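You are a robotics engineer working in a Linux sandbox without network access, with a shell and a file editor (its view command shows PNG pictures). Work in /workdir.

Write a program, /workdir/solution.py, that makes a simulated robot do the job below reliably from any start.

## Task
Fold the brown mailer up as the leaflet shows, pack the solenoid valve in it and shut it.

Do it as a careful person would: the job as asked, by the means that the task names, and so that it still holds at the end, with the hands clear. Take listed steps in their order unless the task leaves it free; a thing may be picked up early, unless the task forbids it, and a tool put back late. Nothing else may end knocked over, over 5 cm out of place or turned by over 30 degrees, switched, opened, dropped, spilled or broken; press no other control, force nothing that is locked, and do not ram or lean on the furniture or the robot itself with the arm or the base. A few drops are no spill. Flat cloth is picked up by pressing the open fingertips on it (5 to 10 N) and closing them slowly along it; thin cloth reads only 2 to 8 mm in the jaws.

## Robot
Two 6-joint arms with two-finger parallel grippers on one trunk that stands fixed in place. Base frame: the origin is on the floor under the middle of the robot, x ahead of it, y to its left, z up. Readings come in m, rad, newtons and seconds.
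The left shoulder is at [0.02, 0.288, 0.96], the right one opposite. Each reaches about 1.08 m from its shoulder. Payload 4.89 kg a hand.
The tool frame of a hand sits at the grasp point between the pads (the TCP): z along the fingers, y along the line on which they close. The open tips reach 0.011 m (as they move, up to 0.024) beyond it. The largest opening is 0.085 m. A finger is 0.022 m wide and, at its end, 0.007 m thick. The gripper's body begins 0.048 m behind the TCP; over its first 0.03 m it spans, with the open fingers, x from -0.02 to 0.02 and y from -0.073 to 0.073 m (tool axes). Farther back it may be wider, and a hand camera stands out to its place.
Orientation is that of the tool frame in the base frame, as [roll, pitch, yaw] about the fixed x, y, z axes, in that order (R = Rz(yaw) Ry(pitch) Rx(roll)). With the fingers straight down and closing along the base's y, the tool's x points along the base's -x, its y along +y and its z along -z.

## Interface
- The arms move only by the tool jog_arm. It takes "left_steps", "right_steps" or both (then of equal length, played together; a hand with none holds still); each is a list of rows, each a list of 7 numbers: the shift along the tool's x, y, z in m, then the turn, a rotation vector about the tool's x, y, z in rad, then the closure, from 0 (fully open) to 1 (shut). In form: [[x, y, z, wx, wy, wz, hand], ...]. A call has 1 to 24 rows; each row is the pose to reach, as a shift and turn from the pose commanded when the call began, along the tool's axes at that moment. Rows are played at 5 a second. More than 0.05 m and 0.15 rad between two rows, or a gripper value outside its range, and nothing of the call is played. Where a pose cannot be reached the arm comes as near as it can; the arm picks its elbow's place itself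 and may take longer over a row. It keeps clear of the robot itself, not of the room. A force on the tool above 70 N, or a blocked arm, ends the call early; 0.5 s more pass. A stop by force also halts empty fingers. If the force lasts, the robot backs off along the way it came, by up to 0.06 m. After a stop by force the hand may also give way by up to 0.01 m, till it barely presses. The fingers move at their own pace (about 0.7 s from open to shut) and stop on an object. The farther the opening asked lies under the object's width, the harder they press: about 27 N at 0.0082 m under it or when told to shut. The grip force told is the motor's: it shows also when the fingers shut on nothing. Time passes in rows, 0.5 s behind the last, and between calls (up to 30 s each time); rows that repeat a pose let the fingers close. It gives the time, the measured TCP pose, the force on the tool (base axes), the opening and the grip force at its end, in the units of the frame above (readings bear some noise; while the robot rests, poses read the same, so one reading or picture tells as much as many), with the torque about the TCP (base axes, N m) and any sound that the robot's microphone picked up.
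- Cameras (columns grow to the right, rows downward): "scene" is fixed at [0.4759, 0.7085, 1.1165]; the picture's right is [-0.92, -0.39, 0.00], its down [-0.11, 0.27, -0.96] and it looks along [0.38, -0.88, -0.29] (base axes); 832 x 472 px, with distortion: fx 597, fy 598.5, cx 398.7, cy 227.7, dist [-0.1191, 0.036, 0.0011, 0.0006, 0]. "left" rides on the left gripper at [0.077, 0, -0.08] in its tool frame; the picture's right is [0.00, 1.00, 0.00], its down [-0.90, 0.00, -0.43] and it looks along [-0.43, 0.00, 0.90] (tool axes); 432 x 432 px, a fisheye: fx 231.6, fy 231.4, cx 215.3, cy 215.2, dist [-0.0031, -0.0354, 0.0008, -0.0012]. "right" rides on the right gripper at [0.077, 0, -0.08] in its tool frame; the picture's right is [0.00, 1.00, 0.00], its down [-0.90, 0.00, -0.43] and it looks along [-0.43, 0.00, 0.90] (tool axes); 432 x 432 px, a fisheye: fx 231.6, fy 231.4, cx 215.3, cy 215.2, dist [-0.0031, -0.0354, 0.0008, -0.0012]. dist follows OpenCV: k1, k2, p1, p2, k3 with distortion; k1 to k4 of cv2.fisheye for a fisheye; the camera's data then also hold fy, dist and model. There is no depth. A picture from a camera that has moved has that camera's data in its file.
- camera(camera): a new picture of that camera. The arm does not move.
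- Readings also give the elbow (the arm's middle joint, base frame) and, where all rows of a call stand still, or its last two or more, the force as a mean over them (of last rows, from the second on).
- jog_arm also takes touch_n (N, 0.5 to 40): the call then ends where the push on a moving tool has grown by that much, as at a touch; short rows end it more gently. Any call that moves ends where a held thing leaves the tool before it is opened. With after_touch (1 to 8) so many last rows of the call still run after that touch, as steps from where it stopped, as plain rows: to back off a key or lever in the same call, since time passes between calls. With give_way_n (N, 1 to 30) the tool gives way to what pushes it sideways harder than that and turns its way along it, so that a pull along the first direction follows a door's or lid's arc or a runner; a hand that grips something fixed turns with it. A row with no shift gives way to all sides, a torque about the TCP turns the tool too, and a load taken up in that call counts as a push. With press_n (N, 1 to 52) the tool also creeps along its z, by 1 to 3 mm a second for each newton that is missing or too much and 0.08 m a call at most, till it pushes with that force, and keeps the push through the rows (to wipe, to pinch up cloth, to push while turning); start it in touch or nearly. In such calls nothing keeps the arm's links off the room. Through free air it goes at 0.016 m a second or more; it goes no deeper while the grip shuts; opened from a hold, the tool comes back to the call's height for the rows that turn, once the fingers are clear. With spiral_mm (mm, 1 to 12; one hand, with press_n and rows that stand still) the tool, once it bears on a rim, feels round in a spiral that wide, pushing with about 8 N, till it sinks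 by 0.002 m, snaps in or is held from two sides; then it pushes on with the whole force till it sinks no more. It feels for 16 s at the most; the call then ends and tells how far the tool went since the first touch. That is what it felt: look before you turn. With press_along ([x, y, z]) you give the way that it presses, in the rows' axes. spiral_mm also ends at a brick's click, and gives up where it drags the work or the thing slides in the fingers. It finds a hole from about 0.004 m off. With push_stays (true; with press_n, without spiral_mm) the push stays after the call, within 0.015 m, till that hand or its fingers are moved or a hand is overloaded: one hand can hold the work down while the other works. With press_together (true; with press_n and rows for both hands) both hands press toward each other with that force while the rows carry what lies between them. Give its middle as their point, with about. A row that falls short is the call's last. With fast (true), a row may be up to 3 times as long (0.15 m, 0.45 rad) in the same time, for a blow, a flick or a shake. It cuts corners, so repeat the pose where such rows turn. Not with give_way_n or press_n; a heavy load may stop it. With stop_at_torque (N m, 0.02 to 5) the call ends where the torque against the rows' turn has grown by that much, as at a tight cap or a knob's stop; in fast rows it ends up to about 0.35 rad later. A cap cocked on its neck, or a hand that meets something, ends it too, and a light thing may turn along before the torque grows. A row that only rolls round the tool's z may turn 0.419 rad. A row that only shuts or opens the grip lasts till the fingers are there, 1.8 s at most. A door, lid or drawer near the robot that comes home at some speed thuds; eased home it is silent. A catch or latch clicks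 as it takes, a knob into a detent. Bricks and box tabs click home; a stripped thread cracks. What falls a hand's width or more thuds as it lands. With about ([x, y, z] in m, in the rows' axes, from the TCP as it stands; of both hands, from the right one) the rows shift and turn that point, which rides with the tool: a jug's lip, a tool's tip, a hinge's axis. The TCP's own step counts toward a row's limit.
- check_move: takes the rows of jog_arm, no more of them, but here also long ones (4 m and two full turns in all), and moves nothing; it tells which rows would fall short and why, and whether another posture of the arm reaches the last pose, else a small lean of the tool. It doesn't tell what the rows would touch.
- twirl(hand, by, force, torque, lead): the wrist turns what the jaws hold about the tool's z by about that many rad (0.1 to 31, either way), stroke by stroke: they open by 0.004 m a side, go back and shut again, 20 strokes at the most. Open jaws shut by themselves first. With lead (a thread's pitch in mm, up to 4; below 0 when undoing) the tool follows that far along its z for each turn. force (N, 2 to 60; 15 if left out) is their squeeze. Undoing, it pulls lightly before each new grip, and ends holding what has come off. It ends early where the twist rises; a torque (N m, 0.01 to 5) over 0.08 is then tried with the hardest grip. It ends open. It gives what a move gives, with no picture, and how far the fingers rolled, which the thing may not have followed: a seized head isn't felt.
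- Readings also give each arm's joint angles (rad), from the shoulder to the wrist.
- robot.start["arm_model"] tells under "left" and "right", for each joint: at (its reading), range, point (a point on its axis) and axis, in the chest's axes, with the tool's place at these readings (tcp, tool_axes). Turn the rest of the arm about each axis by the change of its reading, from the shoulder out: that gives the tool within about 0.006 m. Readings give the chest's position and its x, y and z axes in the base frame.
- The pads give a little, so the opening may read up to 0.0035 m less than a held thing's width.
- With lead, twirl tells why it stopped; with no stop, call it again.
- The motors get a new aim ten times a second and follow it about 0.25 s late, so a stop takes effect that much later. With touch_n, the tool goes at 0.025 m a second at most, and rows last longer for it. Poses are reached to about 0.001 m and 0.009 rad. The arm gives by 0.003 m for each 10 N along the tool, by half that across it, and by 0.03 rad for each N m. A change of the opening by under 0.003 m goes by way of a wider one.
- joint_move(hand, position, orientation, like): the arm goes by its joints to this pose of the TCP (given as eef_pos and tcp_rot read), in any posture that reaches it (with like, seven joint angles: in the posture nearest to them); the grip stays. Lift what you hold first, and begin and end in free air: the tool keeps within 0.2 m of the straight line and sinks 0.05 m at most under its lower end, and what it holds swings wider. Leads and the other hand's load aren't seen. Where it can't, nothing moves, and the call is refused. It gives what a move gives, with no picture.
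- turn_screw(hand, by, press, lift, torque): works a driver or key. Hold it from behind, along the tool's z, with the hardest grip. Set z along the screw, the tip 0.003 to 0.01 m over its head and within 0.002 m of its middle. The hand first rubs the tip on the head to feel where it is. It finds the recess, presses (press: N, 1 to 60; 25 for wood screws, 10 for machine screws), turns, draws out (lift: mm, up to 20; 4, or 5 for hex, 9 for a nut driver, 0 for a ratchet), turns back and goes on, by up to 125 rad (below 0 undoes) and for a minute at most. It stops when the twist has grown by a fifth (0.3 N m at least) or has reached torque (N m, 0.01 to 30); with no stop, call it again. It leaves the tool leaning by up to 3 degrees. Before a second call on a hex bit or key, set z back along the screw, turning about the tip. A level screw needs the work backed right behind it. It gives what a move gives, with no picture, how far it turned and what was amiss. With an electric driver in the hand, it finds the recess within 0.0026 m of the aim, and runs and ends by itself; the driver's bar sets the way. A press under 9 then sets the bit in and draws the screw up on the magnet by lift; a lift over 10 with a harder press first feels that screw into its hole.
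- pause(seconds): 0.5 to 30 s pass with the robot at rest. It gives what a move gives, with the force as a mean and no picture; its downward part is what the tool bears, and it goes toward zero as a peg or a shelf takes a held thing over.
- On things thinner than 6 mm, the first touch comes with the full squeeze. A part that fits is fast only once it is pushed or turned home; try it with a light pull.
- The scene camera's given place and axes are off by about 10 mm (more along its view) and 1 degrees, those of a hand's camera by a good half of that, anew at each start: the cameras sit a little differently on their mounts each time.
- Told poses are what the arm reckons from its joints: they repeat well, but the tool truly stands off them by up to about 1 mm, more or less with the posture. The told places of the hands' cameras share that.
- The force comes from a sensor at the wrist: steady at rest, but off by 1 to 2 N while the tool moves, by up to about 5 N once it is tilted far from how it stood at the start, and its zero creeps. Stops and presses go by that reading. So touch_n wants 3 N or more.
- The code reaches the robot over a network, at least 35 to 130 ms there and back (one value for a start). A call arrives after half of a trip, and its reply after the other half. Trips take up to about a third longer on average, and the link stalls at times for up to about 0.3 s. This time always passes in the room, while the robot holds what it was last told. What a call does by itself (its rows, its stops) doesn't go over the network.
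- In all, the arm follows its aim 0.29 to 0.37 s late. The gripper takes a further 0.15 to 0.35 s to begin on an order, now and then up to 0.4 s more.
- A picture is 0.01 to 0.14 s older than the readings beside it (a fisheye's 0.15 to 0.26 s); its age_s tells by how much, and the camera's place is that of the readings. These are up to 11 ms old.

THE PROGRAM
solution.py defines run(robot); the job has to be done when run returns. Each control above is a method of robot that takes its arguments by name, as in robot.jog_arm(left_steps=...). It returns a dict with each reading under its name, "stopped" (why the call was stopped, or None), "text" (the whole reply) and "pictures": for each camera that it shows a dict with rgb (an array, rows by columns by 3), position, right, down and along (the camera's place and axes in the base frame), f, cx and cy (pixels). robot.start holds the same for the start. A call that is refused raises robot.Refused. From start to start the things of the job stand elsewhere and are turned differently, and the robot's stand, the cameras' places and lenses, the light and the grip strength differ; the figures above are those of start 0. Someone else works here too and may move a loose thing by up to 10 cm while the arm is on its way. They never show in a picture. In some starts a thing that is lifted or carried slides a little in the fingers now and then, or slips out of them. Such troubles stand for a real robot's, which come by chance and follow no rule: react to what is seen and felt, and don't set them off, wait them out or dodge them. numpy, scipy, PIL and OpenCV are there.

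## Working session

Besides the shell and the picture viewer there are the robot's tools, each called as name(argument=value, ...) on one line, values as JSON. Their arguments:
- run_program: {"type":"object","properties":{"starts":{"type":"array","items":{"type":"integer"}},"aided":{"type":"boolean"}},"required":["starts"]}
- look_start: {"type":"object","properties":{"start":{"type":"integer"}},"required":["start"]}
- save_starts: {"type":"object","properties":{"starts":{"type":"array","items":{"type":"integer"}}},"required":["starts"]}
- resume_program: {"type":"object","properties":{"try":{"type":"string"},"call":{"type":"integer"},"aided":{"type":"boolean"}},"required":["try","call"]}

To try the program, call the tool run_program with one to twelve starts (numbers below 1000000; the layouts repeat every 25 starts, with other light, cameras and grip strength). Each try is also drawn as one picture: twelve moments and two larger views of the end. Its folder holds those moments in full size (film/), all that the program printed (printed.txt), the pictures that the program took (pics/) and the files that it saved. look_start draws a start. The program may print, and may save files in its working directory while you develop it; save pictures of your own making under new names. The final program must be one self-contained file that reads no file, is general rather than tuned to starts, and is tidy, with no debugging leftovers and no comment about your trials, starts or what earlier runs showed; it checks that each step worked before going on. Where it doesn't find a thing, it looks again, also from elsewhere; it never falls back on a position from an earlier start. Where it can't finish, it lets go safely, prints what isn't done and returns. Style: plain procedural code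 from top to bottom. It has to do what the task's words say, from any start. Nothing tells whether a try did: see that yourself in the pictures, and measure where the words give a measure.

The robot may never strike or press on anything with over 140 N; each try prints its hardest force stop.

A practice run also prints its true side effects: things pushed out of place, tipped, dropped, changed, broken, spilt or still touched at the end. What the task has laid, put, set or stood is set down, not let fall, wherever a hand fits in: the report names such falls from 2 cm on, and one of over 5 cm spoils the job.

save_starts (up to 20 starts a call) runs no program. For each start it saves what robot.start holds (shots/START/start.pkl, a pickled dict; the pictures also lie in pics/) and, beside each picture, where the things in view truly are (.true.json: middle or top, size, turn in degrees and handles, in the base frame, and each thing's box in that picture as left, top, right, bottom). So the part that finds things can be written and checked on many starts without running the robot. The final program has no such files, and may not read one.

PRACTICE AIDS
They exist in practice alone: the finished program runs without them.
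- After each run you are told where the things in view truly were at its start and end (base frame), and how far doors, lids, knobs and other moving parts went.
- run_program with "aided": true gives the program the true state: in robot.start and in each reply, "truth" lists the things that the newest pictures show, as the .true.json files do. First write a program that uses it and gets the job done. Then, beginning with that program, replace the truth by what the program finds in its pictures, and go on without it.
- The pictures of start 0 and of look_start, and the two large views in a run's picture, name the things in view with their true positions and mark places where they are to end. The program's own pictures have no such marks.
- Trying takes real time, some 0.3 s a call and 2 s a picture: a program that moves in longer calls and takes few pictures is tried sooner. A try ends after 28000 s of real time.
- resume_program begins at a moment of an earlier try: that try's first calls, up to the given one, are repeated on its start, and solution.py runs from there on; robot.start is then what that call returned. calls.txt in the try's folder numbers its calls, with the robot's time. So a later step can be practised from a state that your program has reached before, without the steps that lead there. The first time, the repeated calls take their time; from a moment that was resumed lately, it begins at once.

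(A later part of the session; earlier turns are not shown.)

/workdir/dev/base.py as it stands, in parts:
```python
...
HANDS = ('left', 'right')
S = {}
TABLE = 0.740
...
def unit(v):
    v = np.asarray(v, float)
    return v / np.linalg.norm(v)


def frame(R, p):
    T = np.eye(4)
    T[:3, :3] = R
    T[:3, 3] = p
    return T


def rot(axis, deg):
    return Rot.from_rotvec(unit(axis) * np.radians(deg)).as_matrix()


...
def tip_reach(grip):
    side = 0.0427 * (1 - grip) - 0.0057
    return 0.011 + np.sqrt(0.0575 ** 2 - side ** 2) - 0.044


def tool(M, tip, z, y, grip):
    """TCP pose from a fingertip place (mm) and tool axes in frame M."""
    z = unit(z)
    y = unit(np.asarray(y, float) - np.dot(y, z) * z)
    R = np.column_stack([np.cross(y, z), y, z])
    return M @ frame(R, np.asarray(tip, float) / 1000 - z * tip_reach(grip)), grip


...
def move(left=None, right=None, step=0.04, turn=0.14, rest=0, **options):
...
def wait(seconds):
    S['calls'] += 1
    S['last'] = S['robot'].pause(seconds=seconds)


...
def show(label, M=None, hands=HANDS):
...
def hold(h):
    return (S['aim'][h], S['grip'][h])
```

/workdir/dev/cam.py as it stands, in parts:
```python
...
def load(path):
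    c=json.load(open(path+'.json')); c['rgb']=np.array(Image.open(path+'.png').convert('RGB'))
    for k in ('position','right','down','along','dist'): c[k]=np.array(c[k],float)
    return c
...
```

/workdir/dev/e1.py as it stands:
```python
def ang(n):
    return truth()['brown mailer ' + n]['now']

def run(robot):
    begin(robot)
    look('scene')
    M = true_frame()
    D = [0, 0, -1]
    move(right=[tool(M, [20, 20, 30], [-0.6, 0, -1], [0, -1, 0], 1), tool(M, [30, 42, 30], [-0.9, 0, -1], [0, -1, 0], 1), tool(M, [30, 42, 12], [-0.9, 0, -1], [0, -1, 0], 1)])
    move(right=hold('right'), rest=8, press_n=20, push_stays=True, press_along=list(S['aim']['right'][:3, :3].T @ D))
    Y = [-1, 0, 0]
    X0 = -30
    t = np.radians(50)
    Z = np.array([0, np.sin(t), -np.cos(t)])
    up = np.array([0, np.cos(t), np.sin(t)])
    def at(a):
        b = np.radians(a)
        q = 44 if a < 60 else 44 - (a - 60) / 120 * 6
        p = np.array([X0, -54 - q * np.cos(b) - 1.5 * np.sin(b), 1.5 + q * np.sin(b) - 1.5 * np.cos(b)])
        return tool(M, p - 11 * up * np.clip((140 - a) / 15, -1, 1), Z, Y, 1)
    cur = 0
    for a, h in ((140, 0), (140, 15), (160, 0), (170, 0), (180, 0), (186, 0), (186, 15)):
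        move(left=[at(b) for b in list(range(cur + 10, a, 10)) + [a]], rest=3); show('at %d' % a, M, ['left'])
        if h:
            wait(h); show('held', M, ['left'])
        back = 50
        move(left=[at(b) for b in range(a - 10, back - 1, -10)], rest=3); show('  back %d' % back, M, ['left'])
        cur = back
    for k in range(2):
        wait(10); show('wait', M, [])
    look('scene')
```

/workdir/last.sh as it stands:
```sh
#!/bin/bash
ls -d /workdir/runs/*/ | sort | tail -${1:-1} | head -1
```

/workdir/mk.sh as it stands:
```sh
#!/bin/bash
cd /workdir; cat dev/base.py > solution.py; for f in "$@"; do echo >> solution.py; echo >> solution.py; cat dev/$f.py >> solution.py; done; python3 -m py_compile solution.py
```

resume_program(try="010_start7", call=8, aided=true)

```text
start 7: the program ran to its end; ended at 127 s after 22 calls; force stops 0; side effects: mailer is still touched; picture: runs/011_start7/film.png
truly, at the start (base frame, m): brown mailer middle [0.755, -0.081, 0.741], turned -88.0 degrees; solenoid valve middle [0.885, -0.391, 0.753], turned -27.0 degrees; brown mailer inside top [0.759, -0.081, 0.743], turned -88.0 degrees; brown mailer left front ear middle [0.67, 0.029, 0.741], turned to -0.0 degrees (shut 90.0, open 0.0); brown mailer left wall top middle [0.748, 0.071, 0.741], turned to 0.0 degrees (shut 90.0, open 0.0); brown mailer left inner wall middle [0.747, 0.101, 0.741], turned to 0.0 degrees (shut 90.0, open 0.0); brown mailer left outer wall middle [0.75, 0.04, 0.741], turned to -0.0 degrees (shut 90.0, open 0.0); brown mailer front wall middle [0.674, -0.084, 0.741], turned to 0.0 degrees (shut 90.0, open 0.0); brown mailer right front ear middle [0.68, -0.198, 0.741], turned to -0.0 degrees (shut 90.0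, open 0.0); brown mailer right inner wall middle [0.763, -0.263, 0.741], turned to 0.0 degrees (shut 90.0, open 0.0); brown mailer right wall top middle [0.761, -0.232, 0.741], turned to 0.0 degrees (shut 90.0, open 0.0); brown mailer left back ear middle [0.83, 0.036, 0.741], turned to 0.0 degrees (shut 90.0, open 0.0); brown mailer right outer wall middle [0.76, -0.202, 0.741], turned to -0.0 degrees (shut 90.0, open 0.0); brown mailer back wall middle [0.836, -0.077, 0.741], turned to -0.0 degrees (shut 90.0, open 0.0); brown mailer left lid wing middle [0.913, 0.028, 0.741], turned to 0.0 degrees (shut 90.0, open 0.0)
truly, at the end (base frame, m): brown mailer middle [0.744, -0.055, 0.741], turned -99.0 degrees; solenoid valve middle [0.885, -0.391, 0.753], turned -27.0 degrees; brown mailer inside top [0.748, -0.056, 0.743], turned -99.0 degrees; brown mailer front wall middle [0.664, -0.042, 0.747], turned to 11.2 degrees (shut 90.0, open 0.0); brown mailer back wall middle [0.824, -0.068, 0.742], turned to 2.0 degrees (shut 90.0, open 0.0); brown mailer right outer wall middle [0.724, -0.174, 0.742], turned to 0.7 degrees (shut 90.0, open 0.0); brown mailer right back ear middle [0.804, -0.18, 0.743], turned to 0.3 degrees (shut 90.0, open 0.0); brown mailer right wall top middle [0.719, -0.205, 0.742], turned to -0.0 degrees (shut 90.0, open 0.0); brown mailer left front ear middle [0.684, 0.07, 0.747], turned to 0.2 degrees (shut 90.0, open 0.0); brown mailer right front ear middle [0.646, -0.154, 0.747], turned to -0.0 degrees (shut 90.0, open 0.0); brown mailer right inner wall middle [0.714, -0.235, 0.743], turned to -0.0 degrees (shut 90.0, open 0.0); brown mailer lid middle [0.903, -0.082, 0.745], turned to -0.0 degrees (shut 90.0, open 0.0); brown mailer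 right lid wing middle [0.887, -0.182, 0.745], turned to 0.1 degrees (shut 90.0, open 0.0); brown mailer left outer wall middle [0.763, 0.064, 0.742], turned to 0.5 degrees (shut 90.0, open 0.0); brown mailer left back ear middle [0.841, 0.044, 0.742], turned to 0.1 degrees (shut 90.0, open 0.0); brown mailer left wall top middle [0.769, 0.095, 0.742], turned to -0.0 degrees (shut 90.0, open 0.0)
truly, parts that move: brown mailer left front ear turns from 90 (shut) to 0 (open) degrees: -0 at the start, -0 to 0.2 on the way, 0.2 at the end; brown mailer left wall top turns from 90 (shut) to 0 (open) degrees: 0 at the start, 0 to 0 on the way, -0 at the end; brown mailer left inner wall turns from 90 (shut) to 0 (open) degrees: 0 at the start, 0 to 0 on the way, 0 at the end; brown mailer left outer wall turns from 90 (shut) to 0 (open) degrees: -0 at the start, -0 to 1.9 on the way, 0.5 at the end; brown mailer front wall turns from 90 (shut) to 0 (open) degrees: 0 at the start, 0 to 31.8 on the way, 11.2 at the end; brown mailer right front ear turns from 90 (shut) to 0 (open) degrees: -0 at the start, -0 to -0 on the way, -0 at the end; brown mailer right inner wall turns from 90 (shut) to 0 (open) degrees: 0 at the start, 0 to 0 on the way, -0 at the end; brown mailer right wall top turns from 90 (shut) to 0 (open) degrees: 0 at the start, 0 to 0 on the way, -0 at the end
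```

```bash
cd $(/workdir/last.sh); pwd; cat log.txt
```

```text
/workdir/runs/011_start7
[4 27s] at 140: box [0.752, -0.059, 0.753] y-102 t12 F=32 B=12 Lo=2 Ro=2 | l tip [-33.3, -29.8, 26.6] F [-14.0, -20.6, -1.7] w0.0
[5 30s]   back 50: box [0.743, -0.056, 0.741] y-100 t0 F=11 B=2 Ro=1 | l tip [-29.6, -90.2, 26.3] F [0.1, 1.4, 1.7] w0.0
[6 33s] at 140: box [0.743, -0.056, 0.741] y-100 t0 F=11 B=2 Ro=1 | l tip [-30.0, -24.3, 28.7] F [0.6, 1.1, 1.5] w0.0
[7 49s] held: box [0.743, -0.055, 0.741] y-100 t0 F=11 B=2 Ro=1 | l tip [-30.0, -24.3, 28.7] F [0.3, 1.1, 1.3] w0.0
[8 52s]   back 50: box [0.743, -0.055, 0.741] y-100 t0 F=11 B=2 Ro=1 | l tip [-30.1, -89.6, 26.2] F [0.2, 1.3, 1.4] w0.0
[9 56s] at 160: box [0.743, -0.055, 0.741] y-100 t0 F=11 B=2 Ro=1 | l tip [-29.5, -10.5, 24.7] F [-0.1, 0.9, 1.3] w0.0
[10 59s]   back 50: box [0.743, -0.055, 0.741] y-100 t0 F=11 B=2 Ro=1 | l tip [-29.9, -90.1, 26.8] F [-0.1, 1.5, 1.2] w0.0
[11 63s] at 170: box [0.743, -0.055, 0.741] y-100 t0 F=11 B=2 Ro=1 | l tip [-29.6, -8.8, 18.5] F [0.2, 1.2, 1.1] w0.0
[12 66s]   back 50: box [0.743, -0.055, 0.741] y-100 t0 F=11 B=2 Ro=1 | l tip [-29.5, -90.1, 26.2] F [-0.1, 1.3, 1.5] w0.0
[13 70s] at 180: box [0.743, -0.055, 0.741] y-100 t0 F=11 B=2 Ro=1 | l tip [-30.1, -8.8, 12.0] F [-0.0, 1.1, 1.3] w0.0
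[14 74s]   back 50: box [0.743, -0.055, 0.741] y-100 t0 F=11 B=2 Ro=1 | l tip [-29.9, -89.3, 26.0] F [-0.1, 1.5, 1.6] w0.0
[15 78s] at 186: box [0.744, -0.055, 0.741] y-99 t0 F=11 B=2 Ro=1 | l tip [-29.9, -8.6, 10.3] F [-0.0, 1.0, 5.8] w0.0
[16 82s]   back 50: box [0.744, -0.055, 0.741] y-99 t0 F=11 B=2 Ro=1 | l tip [-29.8, -86.1, 29.3] F [-0.1, 1.2, 1.8] w0.0
[17 86s] at 186: box [0.744, -0.055, 0.741] y-99 t0 F=11 B=2 Ro=1 | l tip [-29.8, -8.6, 10.3] F [-0.1, 1.6, 5.9] w0.0
[18 102s] held: box [0.744, -0.055, 0.741] y-99 t0 F=11 B=2 Ro=1 | l tip [-29.8, -8.6, 10.3] F [-0.1, 1.7, 6.1] w0.0
[19 106s]   back 50: box [0.744, -0.055, 0.741] y-99 t0 F=11 B=2 Ro=1 | l tip [-30.0, -86.0, 29.6] F [0.4, 1.3, 1.2] w0.0
[20 116s] wait: box [0.744, -0.055, 0.741] y-99 t0 F=11 B=2 Ro=1
[21 127s] wait: box [0.744, -0.055, 0.741] y-99 t0 F=11 B=2 Ro=1
```

```bash
cd /workdir; python3 - <<'E'
s=open('dev/e1.py').read()
s=s.replace("tool(M, [30, 42, 30], [-0.9, 0, -1], [0, -1, 0], 1), tool(M, [30, 42, 12], [-0.9, 0, -1], [0, -1, 0], 1)]","tool(M, [40, 18, 30], [-0.5, -0.15, -1], [-1, 0, 0], 1), tool(M, [40, 18, 10], [-0.5, -0.15, -1], [-1, 0, 0], 1)]").replace("press_n=20","press_n=35")
s=s.replace("        if h:\n","        if ang('front wall') < 60: return\n        if h:\n").replace("(140, 0), (140, 15)","(130, 0), (130, 15)").replace("15))","8))").replace("(130, 15)","(130, 8)").replace("for k in range(2):\n        wait(10)","for k in range(1):\n        wait(10)")
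s+='''
    move(left=[tool(M, [-100, -130, 100], Z, Y, 1), tool(M, [-150, 0, 100], D, Y, 1)])
    for name, x, z, zz, g in (('card', -125, 5, D, 1), ('table', -260, 2, D, 1), ('card open', -150, 5, D, 0)):
        move(left=[tool(M, [x, -20, 30], zz, Y, g), tool(M, [x, -20, z + 3], zz, Y, g)], rest=4); show(name + ' free', M, ['left'])
        move(left=hold('left'), rest=10, press_n=8); show('pressed', M, ['left'])
        for dy in (0.02, -0.02):
            move(left=(frame(np.eye(3), M[:3, 1] * dy) @ S['aim']['left'], g), step=0.003, press_n=8); show('slid', M, ['left'])
        move(left=tool(M, [x, -20, 30], zz, Y, g))
'''
open('dev/e1.py','w').write(s)
E
./mk.sh e1
```

```text
(no output)
```

resume_program(try="010_start7", call=8, aided=true)

```text
start 7: the program ran to its end; ended at 138 s after 37 calls; force stops 0; side effects: mailer is still touched; picture: runs/012_start7/film.png
truly, at the start (base frame, m): brown mailer middle [0.755, -0.081, 0.741], turned -88.0 degrees; solenoid valve middle [0.885, -0.391, 0.753], turned -27.0 degrees; brown mailer inside top [0.759, -0.081, 0.743], turned -88.0 degrees; brown mailer left front ear middle [0.67, 0.029, 0.741], turned to -0.0 degrees (shut 90.0, open 0.0); brown mailer left wall top middle [0.748, 0.071, 0.741], turned to 0.0 degrees (shut 90.0, open 0.0); brown mailer left inner wall middle [0.747, 0.101, 0.741], turned to 0.0 degrees (shut 90.0, open 0.0); brown mailer left outer wall middle [0.75, 0.04, 0.741], turned to -0.0 degrees (shut 90.0, open 0.0); brown mailer front wall middle [0.674, -0.084, 0.741], turned to 0.0 degrees (shut 90.0, open 0.0); brown mailer right front ear middle [0.68, -0.198, 0.741], turned to -0.0 degrees (shut 90.0, open 0.0); brown mailer right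 inner wall middle [0.763, -0.263, 0.741], turned to 0.0 degrees (shut 90.0, open 0.0); brown mailer right wall top middle [0.761, -0.232, 0.741], turned to 0.0 degrees (shut 90.0, open 0.0); brown mailer left back ear middle [0.83, 0.036, 0.741], turned to 0.0 degrees (shut 90.0, open 0.0); brown mailer right outer wall middle [0.76, -0.202, 0.741], turned to -0.0 degrees (shut 90.0, open 0.0); brown mailer back wall middle [0.836, -0.077, 0.741], turned to -0.0 degrees (shut 90.0, open 0.0); brown mailer left lid wing middle [0.913, 0.028, 0.741], turned to 0.0 degrees (shut 90.0, open 0.0)
truly, at the end (base frame, m): brown mailer middle [0.726, -0.051, 0.741], turned -93.0 degrees; solenoid valve middle [0.885, -0.391, 0.753], turned -27.0 degrees; brown mailer inside top [0.73, -0.051, 0.743], turned -93.0 degrees; brown mailer left front ear middle [0.662, 0.06, 0.768], turned to -43.4 degrees (shut 90.0, open 0.0); brown mailer left wall top middle [0.734, 0.101, 0.742], turned to -0.0 degrees (shut 90.0, open 0.0); brown mailer left outer wall middle [0.732, 0.07, 0.742], turned to 0.0 degrees (shut 90.0, open 0.0); brown mailer left inner wall middle [0.736, 0.131, 0.742], turned to 0.0 degrees (shut 90.0, open 0.0); brown mailer right outer wall middle [0.719, -0.172, 0.742], turned to 0.1 degrees (shut 90.0, open 0.0); brown mailer back wall middle [0.807, -0.056, 0.742], turned to 0.2 degrees (shut 90.0, open 0.0); brown mailer front wall middle [0.672, -0.048, 0.769], turned to 90.4 degrees (shut 90.0, open 0.0); brown mailer right back ear middle [0.8, -0.169, 0.742], turned to 0.1 degrees (shut 90.0, open 0.0); brown mailer right front ear middle [0.65, -0.154, 0.768], turned to -43.3 degrees (shut 90.0, open 0.0); brown mailer right wall top middle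 [0.717, -0.203, 0.742], turned to -0.0 degrees (shut 90.0, open 0.0); brown mailer left back ear middle [0.812, 0.058, 0.742], turned to 0.0 degrees (shut 90.0, open 0.0); brown mailer right inner wall middle [0.716, -0.233, 0.742], turned to -0.0 degrees (shut 90.0, open 0.0); brown mailer lid middle [0.887, -0.06, 0.742], turned to -0.2 degrees (shut 90.0, open 0.0)
truly, parts that move: brown mailer left front ear turns from 90 (shut) to 0 (open) degrees: -0 at the start, -76.4 to 0.2 on the way, -43.4 at the end; brown mailer left wall top turns from 90 (shut) to 0 (open) degrees: 0 at the start, -0.1 to 0.1 on the way, -0 at the end; brown mailer left inner wall turns from 90 (shut) to 0 (open) degrees: 0 at the start, 0 to 0 on the way, 0 at the end; brown mailer left outer wall turns from 90 (shut) to 0 (open) degrees: -0 at the start, -0 to 0.9 on the way, 0 at the end; brown mailer front wall turns from 90 (shut) to 0 (open) degrees: 0 at the start, 0 to 160.3 on the way, 90.4 at the end; brown mailer right front ear turns from 90 (shut) to 0 (open) degrees: -0 at the start, -76.4 to -0 on the way, -43.3 at the end; brown mailer right inner wall turns from 90 (shut) to 0 (open) degrees: 0 at the start, 0 to 0 on the way, -0 at the end; brown mailer right wall top turns from 90 (shut) to 0 (open) degrees: 0 at the start, 0 to 0 on the way, -0 at the end
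```

```bash
cd $(/workdir/last.sh); pwd; cat log.txt
```

```text
/workdir/runs/012_start7
[4 29s] at 130: box [0.72, -0.052, 0.741] y-90 t0 F=121 | l tip [-29.7, -34.4, 31.4] F [1.1, -2.2, 2.3] w0.0
[5 33s]   back 50: box [0.72, -0.052, 0.741] y-90 t0 F=62 | l tip [-29.5, -89.8, 26.4] F [0.0, 1.6, 1.6] w0.0
[6 36s] at 130: box [0.72, -0.052, 0.741] y-90 t0 F=123 | l tip [-29.6, -34.4, 28.1] F [1.2, -3.0, 1.9] w0.0
[7 44s] held: box [0.72, -0.051, 0.741] y-90 t0 F=123 | l tip [-29.7, -33.9, 28.1] F [1.2, -2.7, 2.0] w0.0
[8 47s]   back 50: box [0.72, -0.051, 0.741] y-90 t0 F=72 | l tip [-29.9, -89.1, 26.1] F [-0.2, 1.7, 1.4] w0.0
[9 51s] at 160: box [0.724, -0.051, 0.741] y-92 t0 F=142 LFe=-16 RFe=-16 | l tip [-29.4, -13.6, 27.6] F [-3.1, -12.9, 10.3] w0.0
[10 54s]   back 50: box [0.724, -0.051, 0.741] y-92 t0 F=78 LFe=-2 RFe=-2 | l tip [-29.8, -89.9, 25.9] F [-0.0, 1.1, 1.4] w0.0
[11 58s] at 170: box [0.725, -0.051, 0.741] y-93 t0 F=146 LFe=-24 RFe=-24 Lo=1 | l tip [-29.0, -12.8, 25.3] F [-3.4, -14.5, 17.9] w0.0
[12 62s]   back 50: box [0.725, -0.051, 0.741] y-93 t0 F=82 LFe=-8 RFe=-8 Lo=1 | l tip [-30.3, -89.4, 25.6] F [-0.2, 1.4, 1.6] w0.0
[13 65s] at 180: box [0.726, -0.051, 0.741] y-93 t0 F=150 LFe=-38 RFe=-38 Lo=1 | l tip [-28.7, -11.7, 23.5] F [-3.9, -13.9, 25.7] w0.0
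[14 69s]   back 50: box [0.726, -0.051, 0.741] y-93 t0 F=85 LFe=-20 RFe=-20 Lo=1 | l tip [-29.5, -89.7, 25.5] F [0.1, 1.3, 1.9] w0.0
[15 73s] at 186: box [0.726, -0.051, 0.741] y-93 t0 F=160 LFe=-74 RFe=-74 Lo=1 | l tip [-28.8, -9.2, 19.6] F [-1.6, -5.9, 27.3] w0.0
[16 77s]   back 50: box [0.726, -0.051, 0.741] y-93 t0 F=90 LFe=-35 RFe=-35 Lo=1 | l tip [-29.5, -85.8, 28.5] F [-0.4, 1.1, 1.5] w0.0
[17 81s] at 186: box [0.726, -0.051, 0.741] y-93 t0 F=160 LFe=-75 RFe=-75 Lo=1 | l tip [-28.9, -8.8, 19.5] F [-1.0, -2.9, 24.2] w0.0
[18 90s] held: box [0.726, -0.051, 0.741] y-93 t0 F=160 LFe=-76 RFe=-76 Lo=1 | l tip [-29.0, -8.8, 19.5] F [-1.2, -2.8, 24.3] w0.0
[19 94s]   back 50: box [0.726, -0.051, 0.741] y-93 t0 F=96 LFe=-43 RFe=-43 Lo=1 | l tip [-29.6, -86.3, 28.8] F [0.2, 1.4, 1.6] w0.0
[20 104s] wait: box [0.726, -0.051, 0.741] y-93 t0 F=96 LFe=-43 RFe=-43 Lo=1
[23 109s] card free: box [0.726, -0.051, 0.741] y-93 t0 F=96 LFe=-43 RFe=-43 Lo=1 | l tip [-124.5, -18.7, 9.0] F [0.2, -0.1, 0.4] w0.0
[24 112s] pressed: box [0.726, -0.051, 0.741] y-93 t0 F=98 LFe=-43 RFe=-43 Lo=1 | l tip [-125.3, -17.2, 4.7] F [-2.6, 0.4, 6.5] w0.0
[25 114s] slid: box [0.726, -0.051, 0.741] y-93 t0 F=96 LFe=-43 RFe=-43 | l tip [-124.0, 0.5, 2.0] F [-0.1, -3.8, 7.0] w0.0
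[26 116s] slid: box [0.726, -0.051, 0.741] y-93 t0 F=96 LFe=-43 RFe=-43 | l tip [-124.6, -16.4, 1.9] F [-0.1, 4.3, 7.8] w0.0
[28 120s] table free: box [0.726, -0.051, 0.741] y-93 t0 F=94 LFe=-43 RFe=-43 | l tip [-260.5, -22.1, 1.7] F [0.0, -0.2, 0.5] w0.0
[29 123s] pressed: box [0.726, -0.051, 0.741] y-93 t0 F=94 LFe=-43 RFe=-43 | l tip [-260.0, -22.5, -1.0] F [-0.3, -3.0, 7.4] w0.0
[30 125s] slid: box [0.726, -0.051, 0.741] y-93 t0 F=94 LFe=-43 RFe=-43 | l tip [-260.2, -3.2, -0.9] F [-0.4, -4.1, 6.7] w0.0
[31 127s] slid: box [0.726, -0.051, 0.741] y-93 t0 F=94 LFe=-43 RFe=-43 | l tip [-259.8, -20.2, -1.1] F [-0.6, 4.4, 7.3] w0.0
[33 130s] card open free: box [0.726, -0.051, 0.741] y-93 t0 F=90 LFe=-43 RFe=-43 | l tip [-150.4, -22.6, 5.4] F [0.1, -0.2, 0.4] w85.3
[34 133s] pressed: box [0.726, -0.051, 0.741] y-93 t0 F=90 LFe=-43 RFe=-43 | l tip [-150.6, -22.4, 2.2] F [-0.6, -0.8, 6.9] w85.6
[35 135s] slid: box [0.726, -0.051, 0.741] y-93 t0 F=90 LFe=-43 RFe=-43 | l tip [-150.1, -3.0, 2.0] F [-0.2, -4.4, 7.5] w85.6
[36 137s] slid: box [0.726, -0.051, 0.741] y-93 t0 F=90 LFe=-43 RFe=-43 | l tip [-150.3, -19.9, 2.1] F [-0.6, 4.8, 7.8] w85.6
```

```bash
cd /workdir
python3 - <<'E'
s=open('dev/e1.py').read()
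i=s.index("    for a, h in")
s=s[:i]+'''    for a, h in ((144, 0), (144, 0), (144, 2), (144, 5), (144, 10), (144, 25)):
        move(left=[at(b) for b in list(range(cur + 10, a, 10)) + [a]]); show('at %d' % a, M, ['left'])
        if h:
            wait(h); show('held %d' % h, M, [])
        back = 70
        move(left=[at(b) for b in range(a - 10, back - 1, -10)] + [at(back)]); show('  back %d' % back, M, ['left'])
        cur = back
    for k in range(2):
        wait(15); show('wait', M, [])
'''
open('dev/e1.py','w').write(s)
E
./mk.sh e1
```

```text
(no output)
```

resume_program(try="010_start7", call=8, aided=true)

```text
start 7: the program ran to its end; ended at 130 s after 21 calls; force stops 0; side effects: mailer is still touched; picture: runs/013_start7/film.png
truly, at the start (base frame, m): brown mailer middle [0.755, -0.081, 0.741], turned -88.0 degrees; solenoid valve middle [0.885, -0.391, 0.753], turned -27.0 degrees; brown mailer inside top [0.759, -0.081, 0.743], turned -88.0 degrees; brown mailer left front ear middle [0.67, 0.029, 0.741], turned to -0.0 degrees (shut 90.0, open 0.0); brown mailer left wall top middle [0.748, 0.071, 0.741], turned to 0.0 degrees (shut 90.0, open 0.0); brown mailer left inner wall middle [0.747, 0.101, 0.741], turned to 0.0 degrees (shut 90.0, open 0.0); brown mailer left outer wall middle [0.75, 0.04, 0.741], turned to -0.0 degrees (shut 90.0, open 0.0); brown mailer front wall middle [0.674, -0.084, 0.741], turned to 0.0 degrees (shut 90.0, open 0.0); brown mailer right front ear middle [0.68, -0.198, 0.741], turned to -0.0 degrees (shut 90.0, open 0.0); brown mailer right inner wall middle [0.763, -0.263, 0.741], turned to 0.0 degrees (shut 90.0, open 0.0); brown mailer right wall top middle [0.761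, -0.232, 0.741], turned to 0.0 degrees (shut 90.0, open 0.0); brown mailer left back ear middle [0.83, 0.036, 0.741], turned to 0.0 degrees (shut 90.0, open 0.0); brown mailer right outer wall middle [0.76, -0.202, 0.741], turned to -0.0 degrees (shut 90.0, open 0.0); brown mailer back wall middle [0.836, -0.077, 0.741], turned to -0.0 degrees (shut 90.0, open 0.0); brown mailer left lid wing middle [0.913, 0.028, 0.741], turned to 0.0 degrees (shut 90.0, open 0.0)
truly, at the end (base frame, m): brown mailer middle [0.723, -0.051, 0.741], turned -91.0 degrees; solenoid valve middle [0.885, -0.391, 0.753], turned -27.0 degrees; brown mailer inside top [0.727, -0.051, 0.743], turned -91.0 degrees; brown mailer front wall middle [0.664, -0.05, 0.768], turned to 80.1 degrees (shut 90.0, open 0.0); brown mailer right outer wall middle [0.72, -0.172, 0.742], turned to 0.1 degrees (shut 90.0, open 0.0); brown mailer back wall middle [0.805, -0.053, 0.742], turned to 0.1 degrees (shut 90.0, open 0.0); brown mailer right back ear middle [0.8, -0.167, 0.742], turned to 0.1 degrees (shut 90.0, open 0.0); brown mailer right front ear middle [0.661, -0.163, 0.767], turned to -1.3 degrees (shut 90.0, open 0.0); brown mailer left front ear middle [0.667, 0.064, 0.767], turned to -1.3 degrees (shut 90.0, open 0.0); brown mailer right wall top middle [0.719, -0.203, 0.742], turned to -0.0 degrees (shut 90.0, open 0.0); brown mailer right inner wall middle [0.719, -0.233, 0.742], turned to -0.0 degrees (shut 90.0, open 0.0); brown mailer left outer wall middle [0.726, 0.07, 0.742], turned to 0.0 degrees (shut 90.0, open 0.0); brown mailer lid middle [0.884, -0.055, 0.742], turned to 0.0 degrees (shut 90.0, open 0.0); brown mailer right lid wing middle [0.883, -0.157, 0.742], turned to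 0.1 degrees (shut 90.0, open 0.0); brown mailer left wall top middle [0.726, 0.101, 0.742], turned to -0.0 degrees (shut 90.0, open 0.0); brown mailer left back ear middle [0.806, 0.06, 0.742], turned to 0.0 degrees (shut 90.0, open 0.0)
truly, parts that move: brown mailer left front ear turns from 90 (shut) to 0 (open) degrees: -0 at the start, -1.4 to 0.2 on the way, -1.3 at the end; brown mailer left wall top turns from 90 (shut) to 0 (open) degrees: 0 at the start, 0 to 0 on the way, -0 at the end; brown mailer left inner wall turns from 90 (shut) to 0 (open) degrees: 0 at the start, 0 to 0 on the way, 0 at the end; brown mailer left outer wall turns from 90 (shut) to 0 (open) degrees: -0 at the start, -0 to -0 on the way, 0 at the end; brown mailer front wall turns from 90 (shut) to 0 (open) degrees: 0 at the start, 0 to 135 on the way, 80.1 at the end; brown mailer right front ear turns from 90 (shut) to 0 (open) degrees: -0 at the start, -1.4 to -0 on the way, -1.3 at the end; brown mailer right inner wall turns from 90 (shut) to 0 (open) degrees: 0 at the start, 0 to 0 on the way, -0 at the end; brown mailer right wall top turns from 90 (shut) to 0 (open) degrees: 0 at the start, 0 to 0 on the way, -0 at the end
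```

```bash
cd $(/workdir/last.sh); pwd; cat log.txt
```

```text
/workdir/runs/013_start7
[4 29s] at 144: box [0.72, -0.052, 0.741] y-90 t0 F=134 | l tip [-29.4, -21.8, 32.0] F [0.0, -3.6, 2.5] w0.0
[5 32s]   back 70: box [0.72, -0.052, 0.741] y-90 t0 F=68 | l tip [-29.9, -76.9, 33.5] F [-0.6, 1.2, 1.0] w0.0
[6 34s] at 144: box [0.72, -0.051, 0.741] y-91 t0 F=135 LFe=-1 RFe=-1 | l tip [-29.8, -22.4, 29.2] F [-0.9, -5.9, 3.7] w0.0
[7 37s]   back 70: box [0.721, -0.051, 0.741] y-91 t0 F=72 LFe=-1 RFe=-1 | l tip [-29.4, -76.1, 33.4] F [-0.3, 1.3, 1.6] w0.0
[8 39s] at 144: box [0.721, -0.051, 0.741] y-91 t0 F=135 LFe=-1 RFe=-1 | l tip [-29.3, -21.9, 29.5] F [-0.6, -6.4, 3.5] w0.0
[9 42s] held 2: box [0.721, -0.051, 0.741] y-91 t0 F=135 LFe=-1 RFe=-1
[10 44s]   back 70: box [0.721, -0.051, 0.741] y-91 t0 F=78 LFe=-1 RFe=-1 | l tip [-29.8, -76.3, 33.3] F [0.2, 1.8, 1.2] w0.0
[11 46s] at 144: box [0.721, -0.051, 0.741] y-91 t0 F=135 LFe=-1 RFe=-1 | l tip [-29.6, -21.5, 29.2] F [-0.4, -5.5, 3.9] w0.0
[12 52s] held 5: box [0.722, -0.051, 0.741] y-91 t0 F=135 LFe=-1 RFe=-1
[13 54s]   back 70: box [0.722, -0.051, 0.741] y-91 t0 F=80 LFe=-1 RFe=-1 | l tip [-29.5, -76.7, 33.3] F [0.0, 1.7, 1.3] w0.0
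[14 56s] at 144: box [0.722, -0.051, 0.741] y-91 t0 F=135 LFe=-1 RFe=-1 | l tip [-29.4, -21.2, 29.1] F [0.3, -4.9, 3.1] w0.0
[15 67s] held 10: box [0.722, -0.051, 0.741] y-91 t0 F=135 LFe=-1 RFe=-1
[16 69s]   back 70: box [0.722, -0.051, 0.741] y-91 t0 F=80 LFe=-1 RFe=-1 | l tip [-29.8, -76.3, 32.9] F [0.5, 1.9, 1.5] w0.0
[17 71s] at 144: box [0.722, -0.051, 0.741] y-91 t0 F=134 LFe=-1 RFe=-1 | l tip [-29.5, -21.4, 29.0] F [0.9, -3.7, 2.7] w0.0
[18 97s] held 25: box [0.723, -0.051, 0.741] y-91 t0 F=134 LFe=-1 RFe=-1
[19 99s]   back 70: box [0.723, -0.051, 0.741] y-91 t0 F=80 LFe=-1 RFe=-1 | l tip [-29.2, -76.2, 33.1] F [0.5, 1.1, 0.9] w0.0
[20 115s] wait: box [0.723, -0.051, 0.741] y-91 t0 F=80 LFe=-1 RFe=-1
[21 130s] wait: box [0.723, -0.051, 0.741] y-91 t0 F=80 LFe=-1 RFe=-1
```

```bash
cd /workdir
cat > dev/card.py <<'E'
# Panels of the blank in mm, flat, in the mailer's frame (x right, y towards the lid):
# name -> (parent, a point of the crease, the crease's axis, outline).
def mirrored(half):
    return half + [(-x, y) for x, y in half[::-1]]


def card_panels():
    panels = {'base': (None, None, None, mirrored([(93.2, -54), (93.2, 54)])),
              'front': ('base', (0, -54), (-1, 0, 0), mirrored([(90, -108.6), (90, -54)])),
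              'back': ('base', (0, 54), (1, 0, 0), mirrored([(90, 54), (90, 108.5)])),
              'lid': ('back', (0, 108.5), (1, 0, 0), mirrored([(82, 108.5), (82, 213.5)])),
              'flap': ('lid', (0, 213.5), (1, 0, 0), mirrored([(78, 213.5), (78, 242), (75.5, 251.5), (68.5, 258.7), (59, 261.3)]))}
    ear = [(90, 57.2), (135, 57.2), (139.8, 61), (139.8, 91.5), (115, 106.3), (90, 107.2)]
    sides = {'front ear': ('front', 90, [(x, -y) for x, y in ear]),
             'back ear': ('back', 90, ear),
             'outer': ('base', 93.2, [(93.2, -55.3), (148.2, -55.3), (148.2, 55.3), (93.2, 55.3)]),
             'top': ('outer', 148.2, [(148.2, -51.5), (155, -51.5), (155, 51.5), (148.2, 51.5)]),
             'inner': ('top', 155, [(155, -51.5), (207.6, -48.7), (207.6, 48.7), (155, 51.5)]),
             'wing': ('lid', 82, [(82, 111.5), (92, 114.5), (102, 121.5), (111, 131.5), (120, 143.5), (128, 156), (128, 191), (82, 207)])}
    for side, s in (('left', -1), ('right', 1)):
        for name, (parent, x, outline) in sides.items():
            parent = side + ' ' + parent if parent in sides else parent
            panels[side + ' ' + name] = (parent, (s * x, 0), (0, -s, 0), [(s * a, b) for a, b in outline])
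    return panels


PANELS = card_panels()


def panel_frames(fold):
    """Where each panel's flat coordinates (mm, z = 0 in the card's middle) go when folded."""
    frames = {}
    for name, (parent, point, axis, _) in PANELS.items():
        if parent is None:
            frames[name] = frame(np.eye(3), [0, 0, 1.5])
        else:
            R, p = rot(axis, fold.get(name, 0.0)), np.array([*point, 0.0])
            frames[name] = frames[parent] @ frame(R, p - R @ p)
    return frames
E
cat > dev/model.py <<'E'
import pickle, numpy as np, cv2
from PIL import Image
exec(open('/workdir/dev/base.py').read()); exec(open('/workdir/dev/card.py').read())
AM = pickle.load(open('/workdir/shots/0/start.pkl','rb'))['arm_model']
J=[0,1,3,4,5,6]
def fk(hand,q):
    m=AM[hand]; T=np.eye(4); pts=[]; axs=[]
    for k,j in enumerate(J):
        p=np.array(m['point'][j])+[0,0,.96]; a=unit(m['axis'][j])
        pts.append(T[:3,:3]@p+T[:3,3]); axs.append(T[:3,:3]@a)
        R=Rot.from_rotvec(a*(q[k]-m['at'][j])).as_matrix()
        T=T@frame(R,p-R@p)
    A=Rot.from_matrix(np.array(m['tool_axes']).T).as_matrix()
    return T@frame(A,np.array(m['tcp'])+[0,0,.96]),np.array(pts),np.array(axs)
def home(hand): return np.array(AM[hand]['at'])[J]
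def ik(hand,T,q=None):
    q=home(hand) if q is None else q.copy(); rg=np.array(AM[hand]['range'])[J]
    for it in range(80):
        F,p,a=fk(hand,q)
        e=np.r_[T[:3,3]-F[:3,3],0.3*Rot.from_matrix(T[:3,:3]@F[:3,:3].T).as_rotvec()]
        if np.linalg.norm(e)<1e-4: break
        Jm=np.vstack([np.cross(a,F[:3,3]-p).T,0.3*a.T])
        d=Jm.T@np.linalg.solve(Jm@Jm.T+1e-4*np.eye(6),e)
        q=np.clip(q+d*min(1,0.25/np.abs(d).max()),rg[:,0],rg[:,1])
    return q,np.linalg.norm(e)
def box(x,y,z): return ('box',frame(np.eye(3),[np.mean(x),np.mean(y),np.mean(z)]),np.abs([x[1]-x[0],y[1]-y[0],z[1]-z[0]])/2)
def bar(a,b,hx,t):
    a=np.array([0,*a]);b=np.array([0,*b]);z=unit(b-a);x=np.array([1.,0,0])
    return ('box',frame(np.column_stack([x,np.cross(z,x),z]),(a+b)/2),np.array([hx,t,np.linalg.norm(b-a)/2+t*0.6]))
def gripper(g):
    h=42.7*(1-g); t=tip_reach(g)*1000; P={}
    th=np.arctan2(37,44)-np.arctan2(h-5.7,t-11+44)
    for s,n in((1,'+'),(-1,'-')):
        P['pad'+n]=box((-11,11),(s*h,s*(h+7.5)),(t-37.5,t))
        P['back'+n]=box((-7.5,7.5),(s*(h+7.5),s*(h+13.5)),(t-42,t-6))
        P['knuckle'+n]=bar((s*(h+9),t-44.5),(s*(h+25.5),t-51),13.5,6)
        P['spring'+n]=bar((s*13.2,-77),(s*(h+7.5),t-44.5),18,6)
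        P['coupler'+n]=bar((s*(h+25.5),t-51),(s*(30.6+31.5*np.cos(th)+4.1*np.sin(th)),-83+31.5*np.sin(th)-4.1*np.cos(th)),13.5,7)
    P['palm']=box((-20,20),(-28,28),(-78,-48)); P['body']=box((-30,30),(-42,42),(-100,-72))
    P['cyl']=('cyl',frame(np.eye(3),[0,0,-195]),np.array([40,40,100]))
    c=frame(rot([0,1,0],-25.5),[84,0,-94]); P['camera']=('box',c,np.array([16,16,16]))
    P['strut']=('box',frame(rot([0,1,0],-28),[55,0,-115]),np.array([28,5,5]))
    P['bbox']=box((-56,-37),(-20,20),(-125,-85))
    return P
def cyl(a,b,r):
    z=unit(b-a);x=unit(np.cross(z,[0.3,0.5,0.81]))
    return ('cyl',frame(np.column_stack([x,np.cross(z,x),z]),(a+b)/2),np.array([r,r,np.linalg.norm(b-a)/2]))
def mm(T): T=T.copy(); T[:3,3]*=1000; return T
def arm(hand,T,g,q):
    P={n:(k,mm(T)@F,s) for n,(k,F,s) in gripper(g).items()}
    _,p,a=fk(hand,q); p=p*1000
    w=p[5]+unit(p[5]-mm(T)[:3,3])*100
    P['w2']=cyl(w,p[4]+unit(p[4]-w)*55,40)
    P['w1']=cyl(p[4],p[3]+unit(p[3]-p[4])*58,42)
    P['fore']=cyl(p[3],p[2],43)
    P['upper']=cyl(p[2]+a[1]*0+ (p[1]-p[2])@a[1]*a[1],p[1],58)
    return P
def samples(prim,d=3.0):
    k,F,s=prim
    if k=='box':
        d=d if s.max()<32 else 6
        g=[np.linspace(-v,v,max(2,int(2*v/d)+1)) for v in s]; X=np.stack(np.meshgrid(*g,indexing='ij'),-1).reshape(-1,3)
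        X=X[(np.abs(np.abs(X)-s)<1e-6).any(1)]
    else:
        t=np.linspace(0,2*np.pi,24,endpoint=False); z=np.linspace(-s[2],s[2],int(s[2]/6)+2)
        X=np.array([[s[0]*np.cos(a),s[0]*np.sin(a),b] for a in t for b in z]+[[0,0,s[2]],[0,0,-s[2]]])
    return X@F[:3,:3].T+F[:3,3]
def sdf(prim,X):
    k,F,s=prim; L=(X-F[:3,3])@F[:3,:3]
    d=np.abs(L)-s if k=='box' else np.stack([np.hypot(L[:,0],L[:,1])-s[0],np.abs(L[:,2])-s[2]],1)
    return np.linalg.norm(np.maximum(d,0),axis=1)+np.minimum(d.max(1),0)
_PS={}
def panel_points(n):
    if n not in _PS:
        o=np.array(PANELS[n][3],np.float32); lo,hi=o.min(0),o.max(0)
        G=np.stack(np.meshgrid(np.arange(lo[0],hi[0],3),np.arange(lo[1],hi[1],3)),-1).reshape(-1,2)
        G=[p for p in G if cv2.pointPolygonTest(o,(float(p[0]),float(p[1])),False)>=0]
        for a,b in zip(o,np.roll(o,1,0)): G+=list(np.linspace(a,b,int(np.linalg.norm(a-b)/2)+2))
        _PS[n]=np.c_[np.array(G),np.zeros(len(G))]
    return _PS[n]
Q={h:home(h) for h in HANDS}
def check(M,edge,fold,left=None,right=None,label='',near=8,quiet=False):
    arms={}; out=[]
    for h,p in zip(HANDS,(left,right)):
        if p is None: continue
        q,e=ik(h,p[0],Q[h])
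        if e>2e-3: q,e=ik(h,p[0])
        Q[h]=q; arms[h]=arm(h,p[0],p[1],q)
        if e>1e-3: out.append(f'{h[0]} UNREACH {e*1000:.0f} q{np.round(q,1)}')
        elif q[2]<0.35 or abs(np.sin(q[4]))<0.3 or abs(q[5])>2.9 or q[3]<-1 or q[3]>4.6: out.append(f'{h[0]} limit q{np.round(q,2)}')
        low=[]
        for n,pr in arms[h].items():
            X=samples(pr); d=sdf(box((edge*1000,1400),(-900,900),(710,740)),X).min(); low.append((d,n))
        d,n=min(low)
        if d<near and not n.startswith('pad'): out.append(f'{h[0]}:{n}-table {d:.0f}')
        elif d<1: out.append(f'{h[0]}:{n}-table {d:.0f}')
        for pn,F in panel_frames(fold).items():
            F=mm(M)@F; X=panel_points(pn)@F[:3,:3].T+F[:3,3]
            d,n=min((sdf(pr,X).min()-1.5,n) for n,pr in arms[h].items() if np.linalg.norm(pr[1][:3,3]-X.mean(0))<np.linalg.norm(pr[2])+150 or n=='pad+')
            if d<near: out.append(f'{h[0]}:{n}~{pn} {d:.0f}')
    if len(arms)==2:
        XS={n:samples(p) for n,p in arms['left'].items()}
        d,a,b=min((sdf(pb,XS[a]).min(),a,b) for a,pa in arms['left'].items() for b,pb in arms['right'].items() if np.linalg.norm(pa[1][:3,3]-pb[1][:3,3])<np.linalg.norm(pa[2])+np.linalg.norm(pb[2])+80 or a==b=='cyl')
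        out.append(f'HANDS {d:.0f} ({a},{b})' if d<40 else '')
    if not quiet: print(label,' | '.join(o for o in out if o))
    return arms
def draw(M,edge,fold,arms,az=-60,el=25,size=(480,400),scale=0.9,at=(0,20,90)):
    Mi=np.linalg.inv(mm(M)); faces=[]
    for n,F in panel_frames(fold).items():
        o=np.c_[np.array(PANELS[n][3]),np.zeros(len(PANELS[n][3]))]; faces.append((o@F[:3,:3].T+F[:3,3],(200,150,90)))
    for h,P in arms.items():
        for n,(k,F,s) in P.items():
            if n=='upper': continue
            F=Mi@F; col=(90,110,160) if h=='left' else (150,90,110)
            if k=='box':
                for i in range(3):
                    for sg in(-1,1):
                        c=np.zeros((4,3));c[:,i]=sg;c[:,(i+1)%3]=[-1,1,1,-1];c[:,(i+2)%3]=[-1,-1,1,1]
                        faces.append(((c*s)@F[:3,:3].T+F[:3,3],col))
            else:
                t=np.linspace(0,2*np.pi,13);r=np.c_[np.cos(t),np.sin(t),0*t]
                for i in range(12): faces.append(((np.array([r[i]+[0,0,1],r[i+1]+[0,0,1],r[i+1]-[0,0,1],r[i]-[0,0,1]])*s)@F[:3,:3].T+F[:3,3],col))
                for sg in(-1,1): faces.append((((r[:12]+[0,0,sg])*s)@F[:3,:3].T+F[:3,3],col))
    t=np.array([[edge*1000,-400,739.5,1],[edge*1000,400,739.5,1],[1050,400,739.5,1],[1050,-400,739.5,1]])@Mi.T; faces.append((t[:,:3],(110,170,170)))
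    a,e=np.radians([az,el]); v=np.array([np.cos(e)*np.cos(a),np.cos(e)*np.sin(a),np.sin(e)]); r=unit(np.cross([0,0,1],v)); u=np.cross(v,r)
    W,H=size; im=np.full((H,W,3),255,np.uint8); Z=np.full((H,W),-1e9); yy,xx=np.mgrid[:H,:W]
    for P,col in faces:
        P=P-at; q=np.c_[P@r*scale+W/2,H/2-P@u*scale,P@v]; n=sum(np.cross(q[i]-q[0],q[i+1]-q[0]) for i in range(1,len(q)-1))
        if abs(n[2])<1e-6: continue
        m=np.zeros((H,W),np.uint8); pts=np.round(q[:,:2]).astype(np.int32); cv2.fillPoly(m,[pts],1); cv2.polylines(m,[pts],True,2)
        i=np.nonzero(m); z=np.clip(q[0,2]-(n[0]*(i[1]-q[0,0])+n[1]*(i[0]-q[0,1]))/n[2],q[:,2].min(),q[:,2].max()); k=z>Z[i]; i=(i[0][k],i[1][k])
        Z[i]=z[k]; im[i]=(np.array(col)*(0.6+0.4*abs(unit(n)@unit([0.3,-0.5,1]))))[None]*np.where(m[i]==2,0.55,1)[:,None]
    return im
def sheet(ims,cols=3,path='/workdir/tmp/a.png'):
    while len(ims)%cols: ims.append(ims[0]*0)
    Image.fromarray(np.vstack([np.hstack(ims[i:i+cols]) for i in range(0,len(ims),cols)])).save(path)
def place(edge,over,y=0.0):
    """mailer frame with the table edge at mailer Y=over (mm)"""
    return frame(rot([0,0,1],-90),[edge-over/1000,y,TABLE])
E
cat > tmp/t.py <<'E'
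exec(open('/workdir/dev/model.py').read())
print(fk('left',np.array([0.236,1.178,0.368,1.546,1.567,0.236]))[0][:3,3])
e=0.62;M=place(e,-20)
R=tool(M,[20,5,6],[-0.5,0,-1],[-1,0,0],1)
L=tool(M,[-60,240,20],[1,0,-1],[-1,0,0],1)
f={'back':8,'lid':3}
a=check(M,e,f,L,R)
sheet([draw(M,e,f,a,az=-70,scale=.7),draw(M,e,f,a,az=-160,scale=.7)],2)
E
python3 tmp/t.py
```

```text
[0.8884666  0.08203393 0.89035831]
 l:pad-~flap -5 | r:pad-~base -0
```

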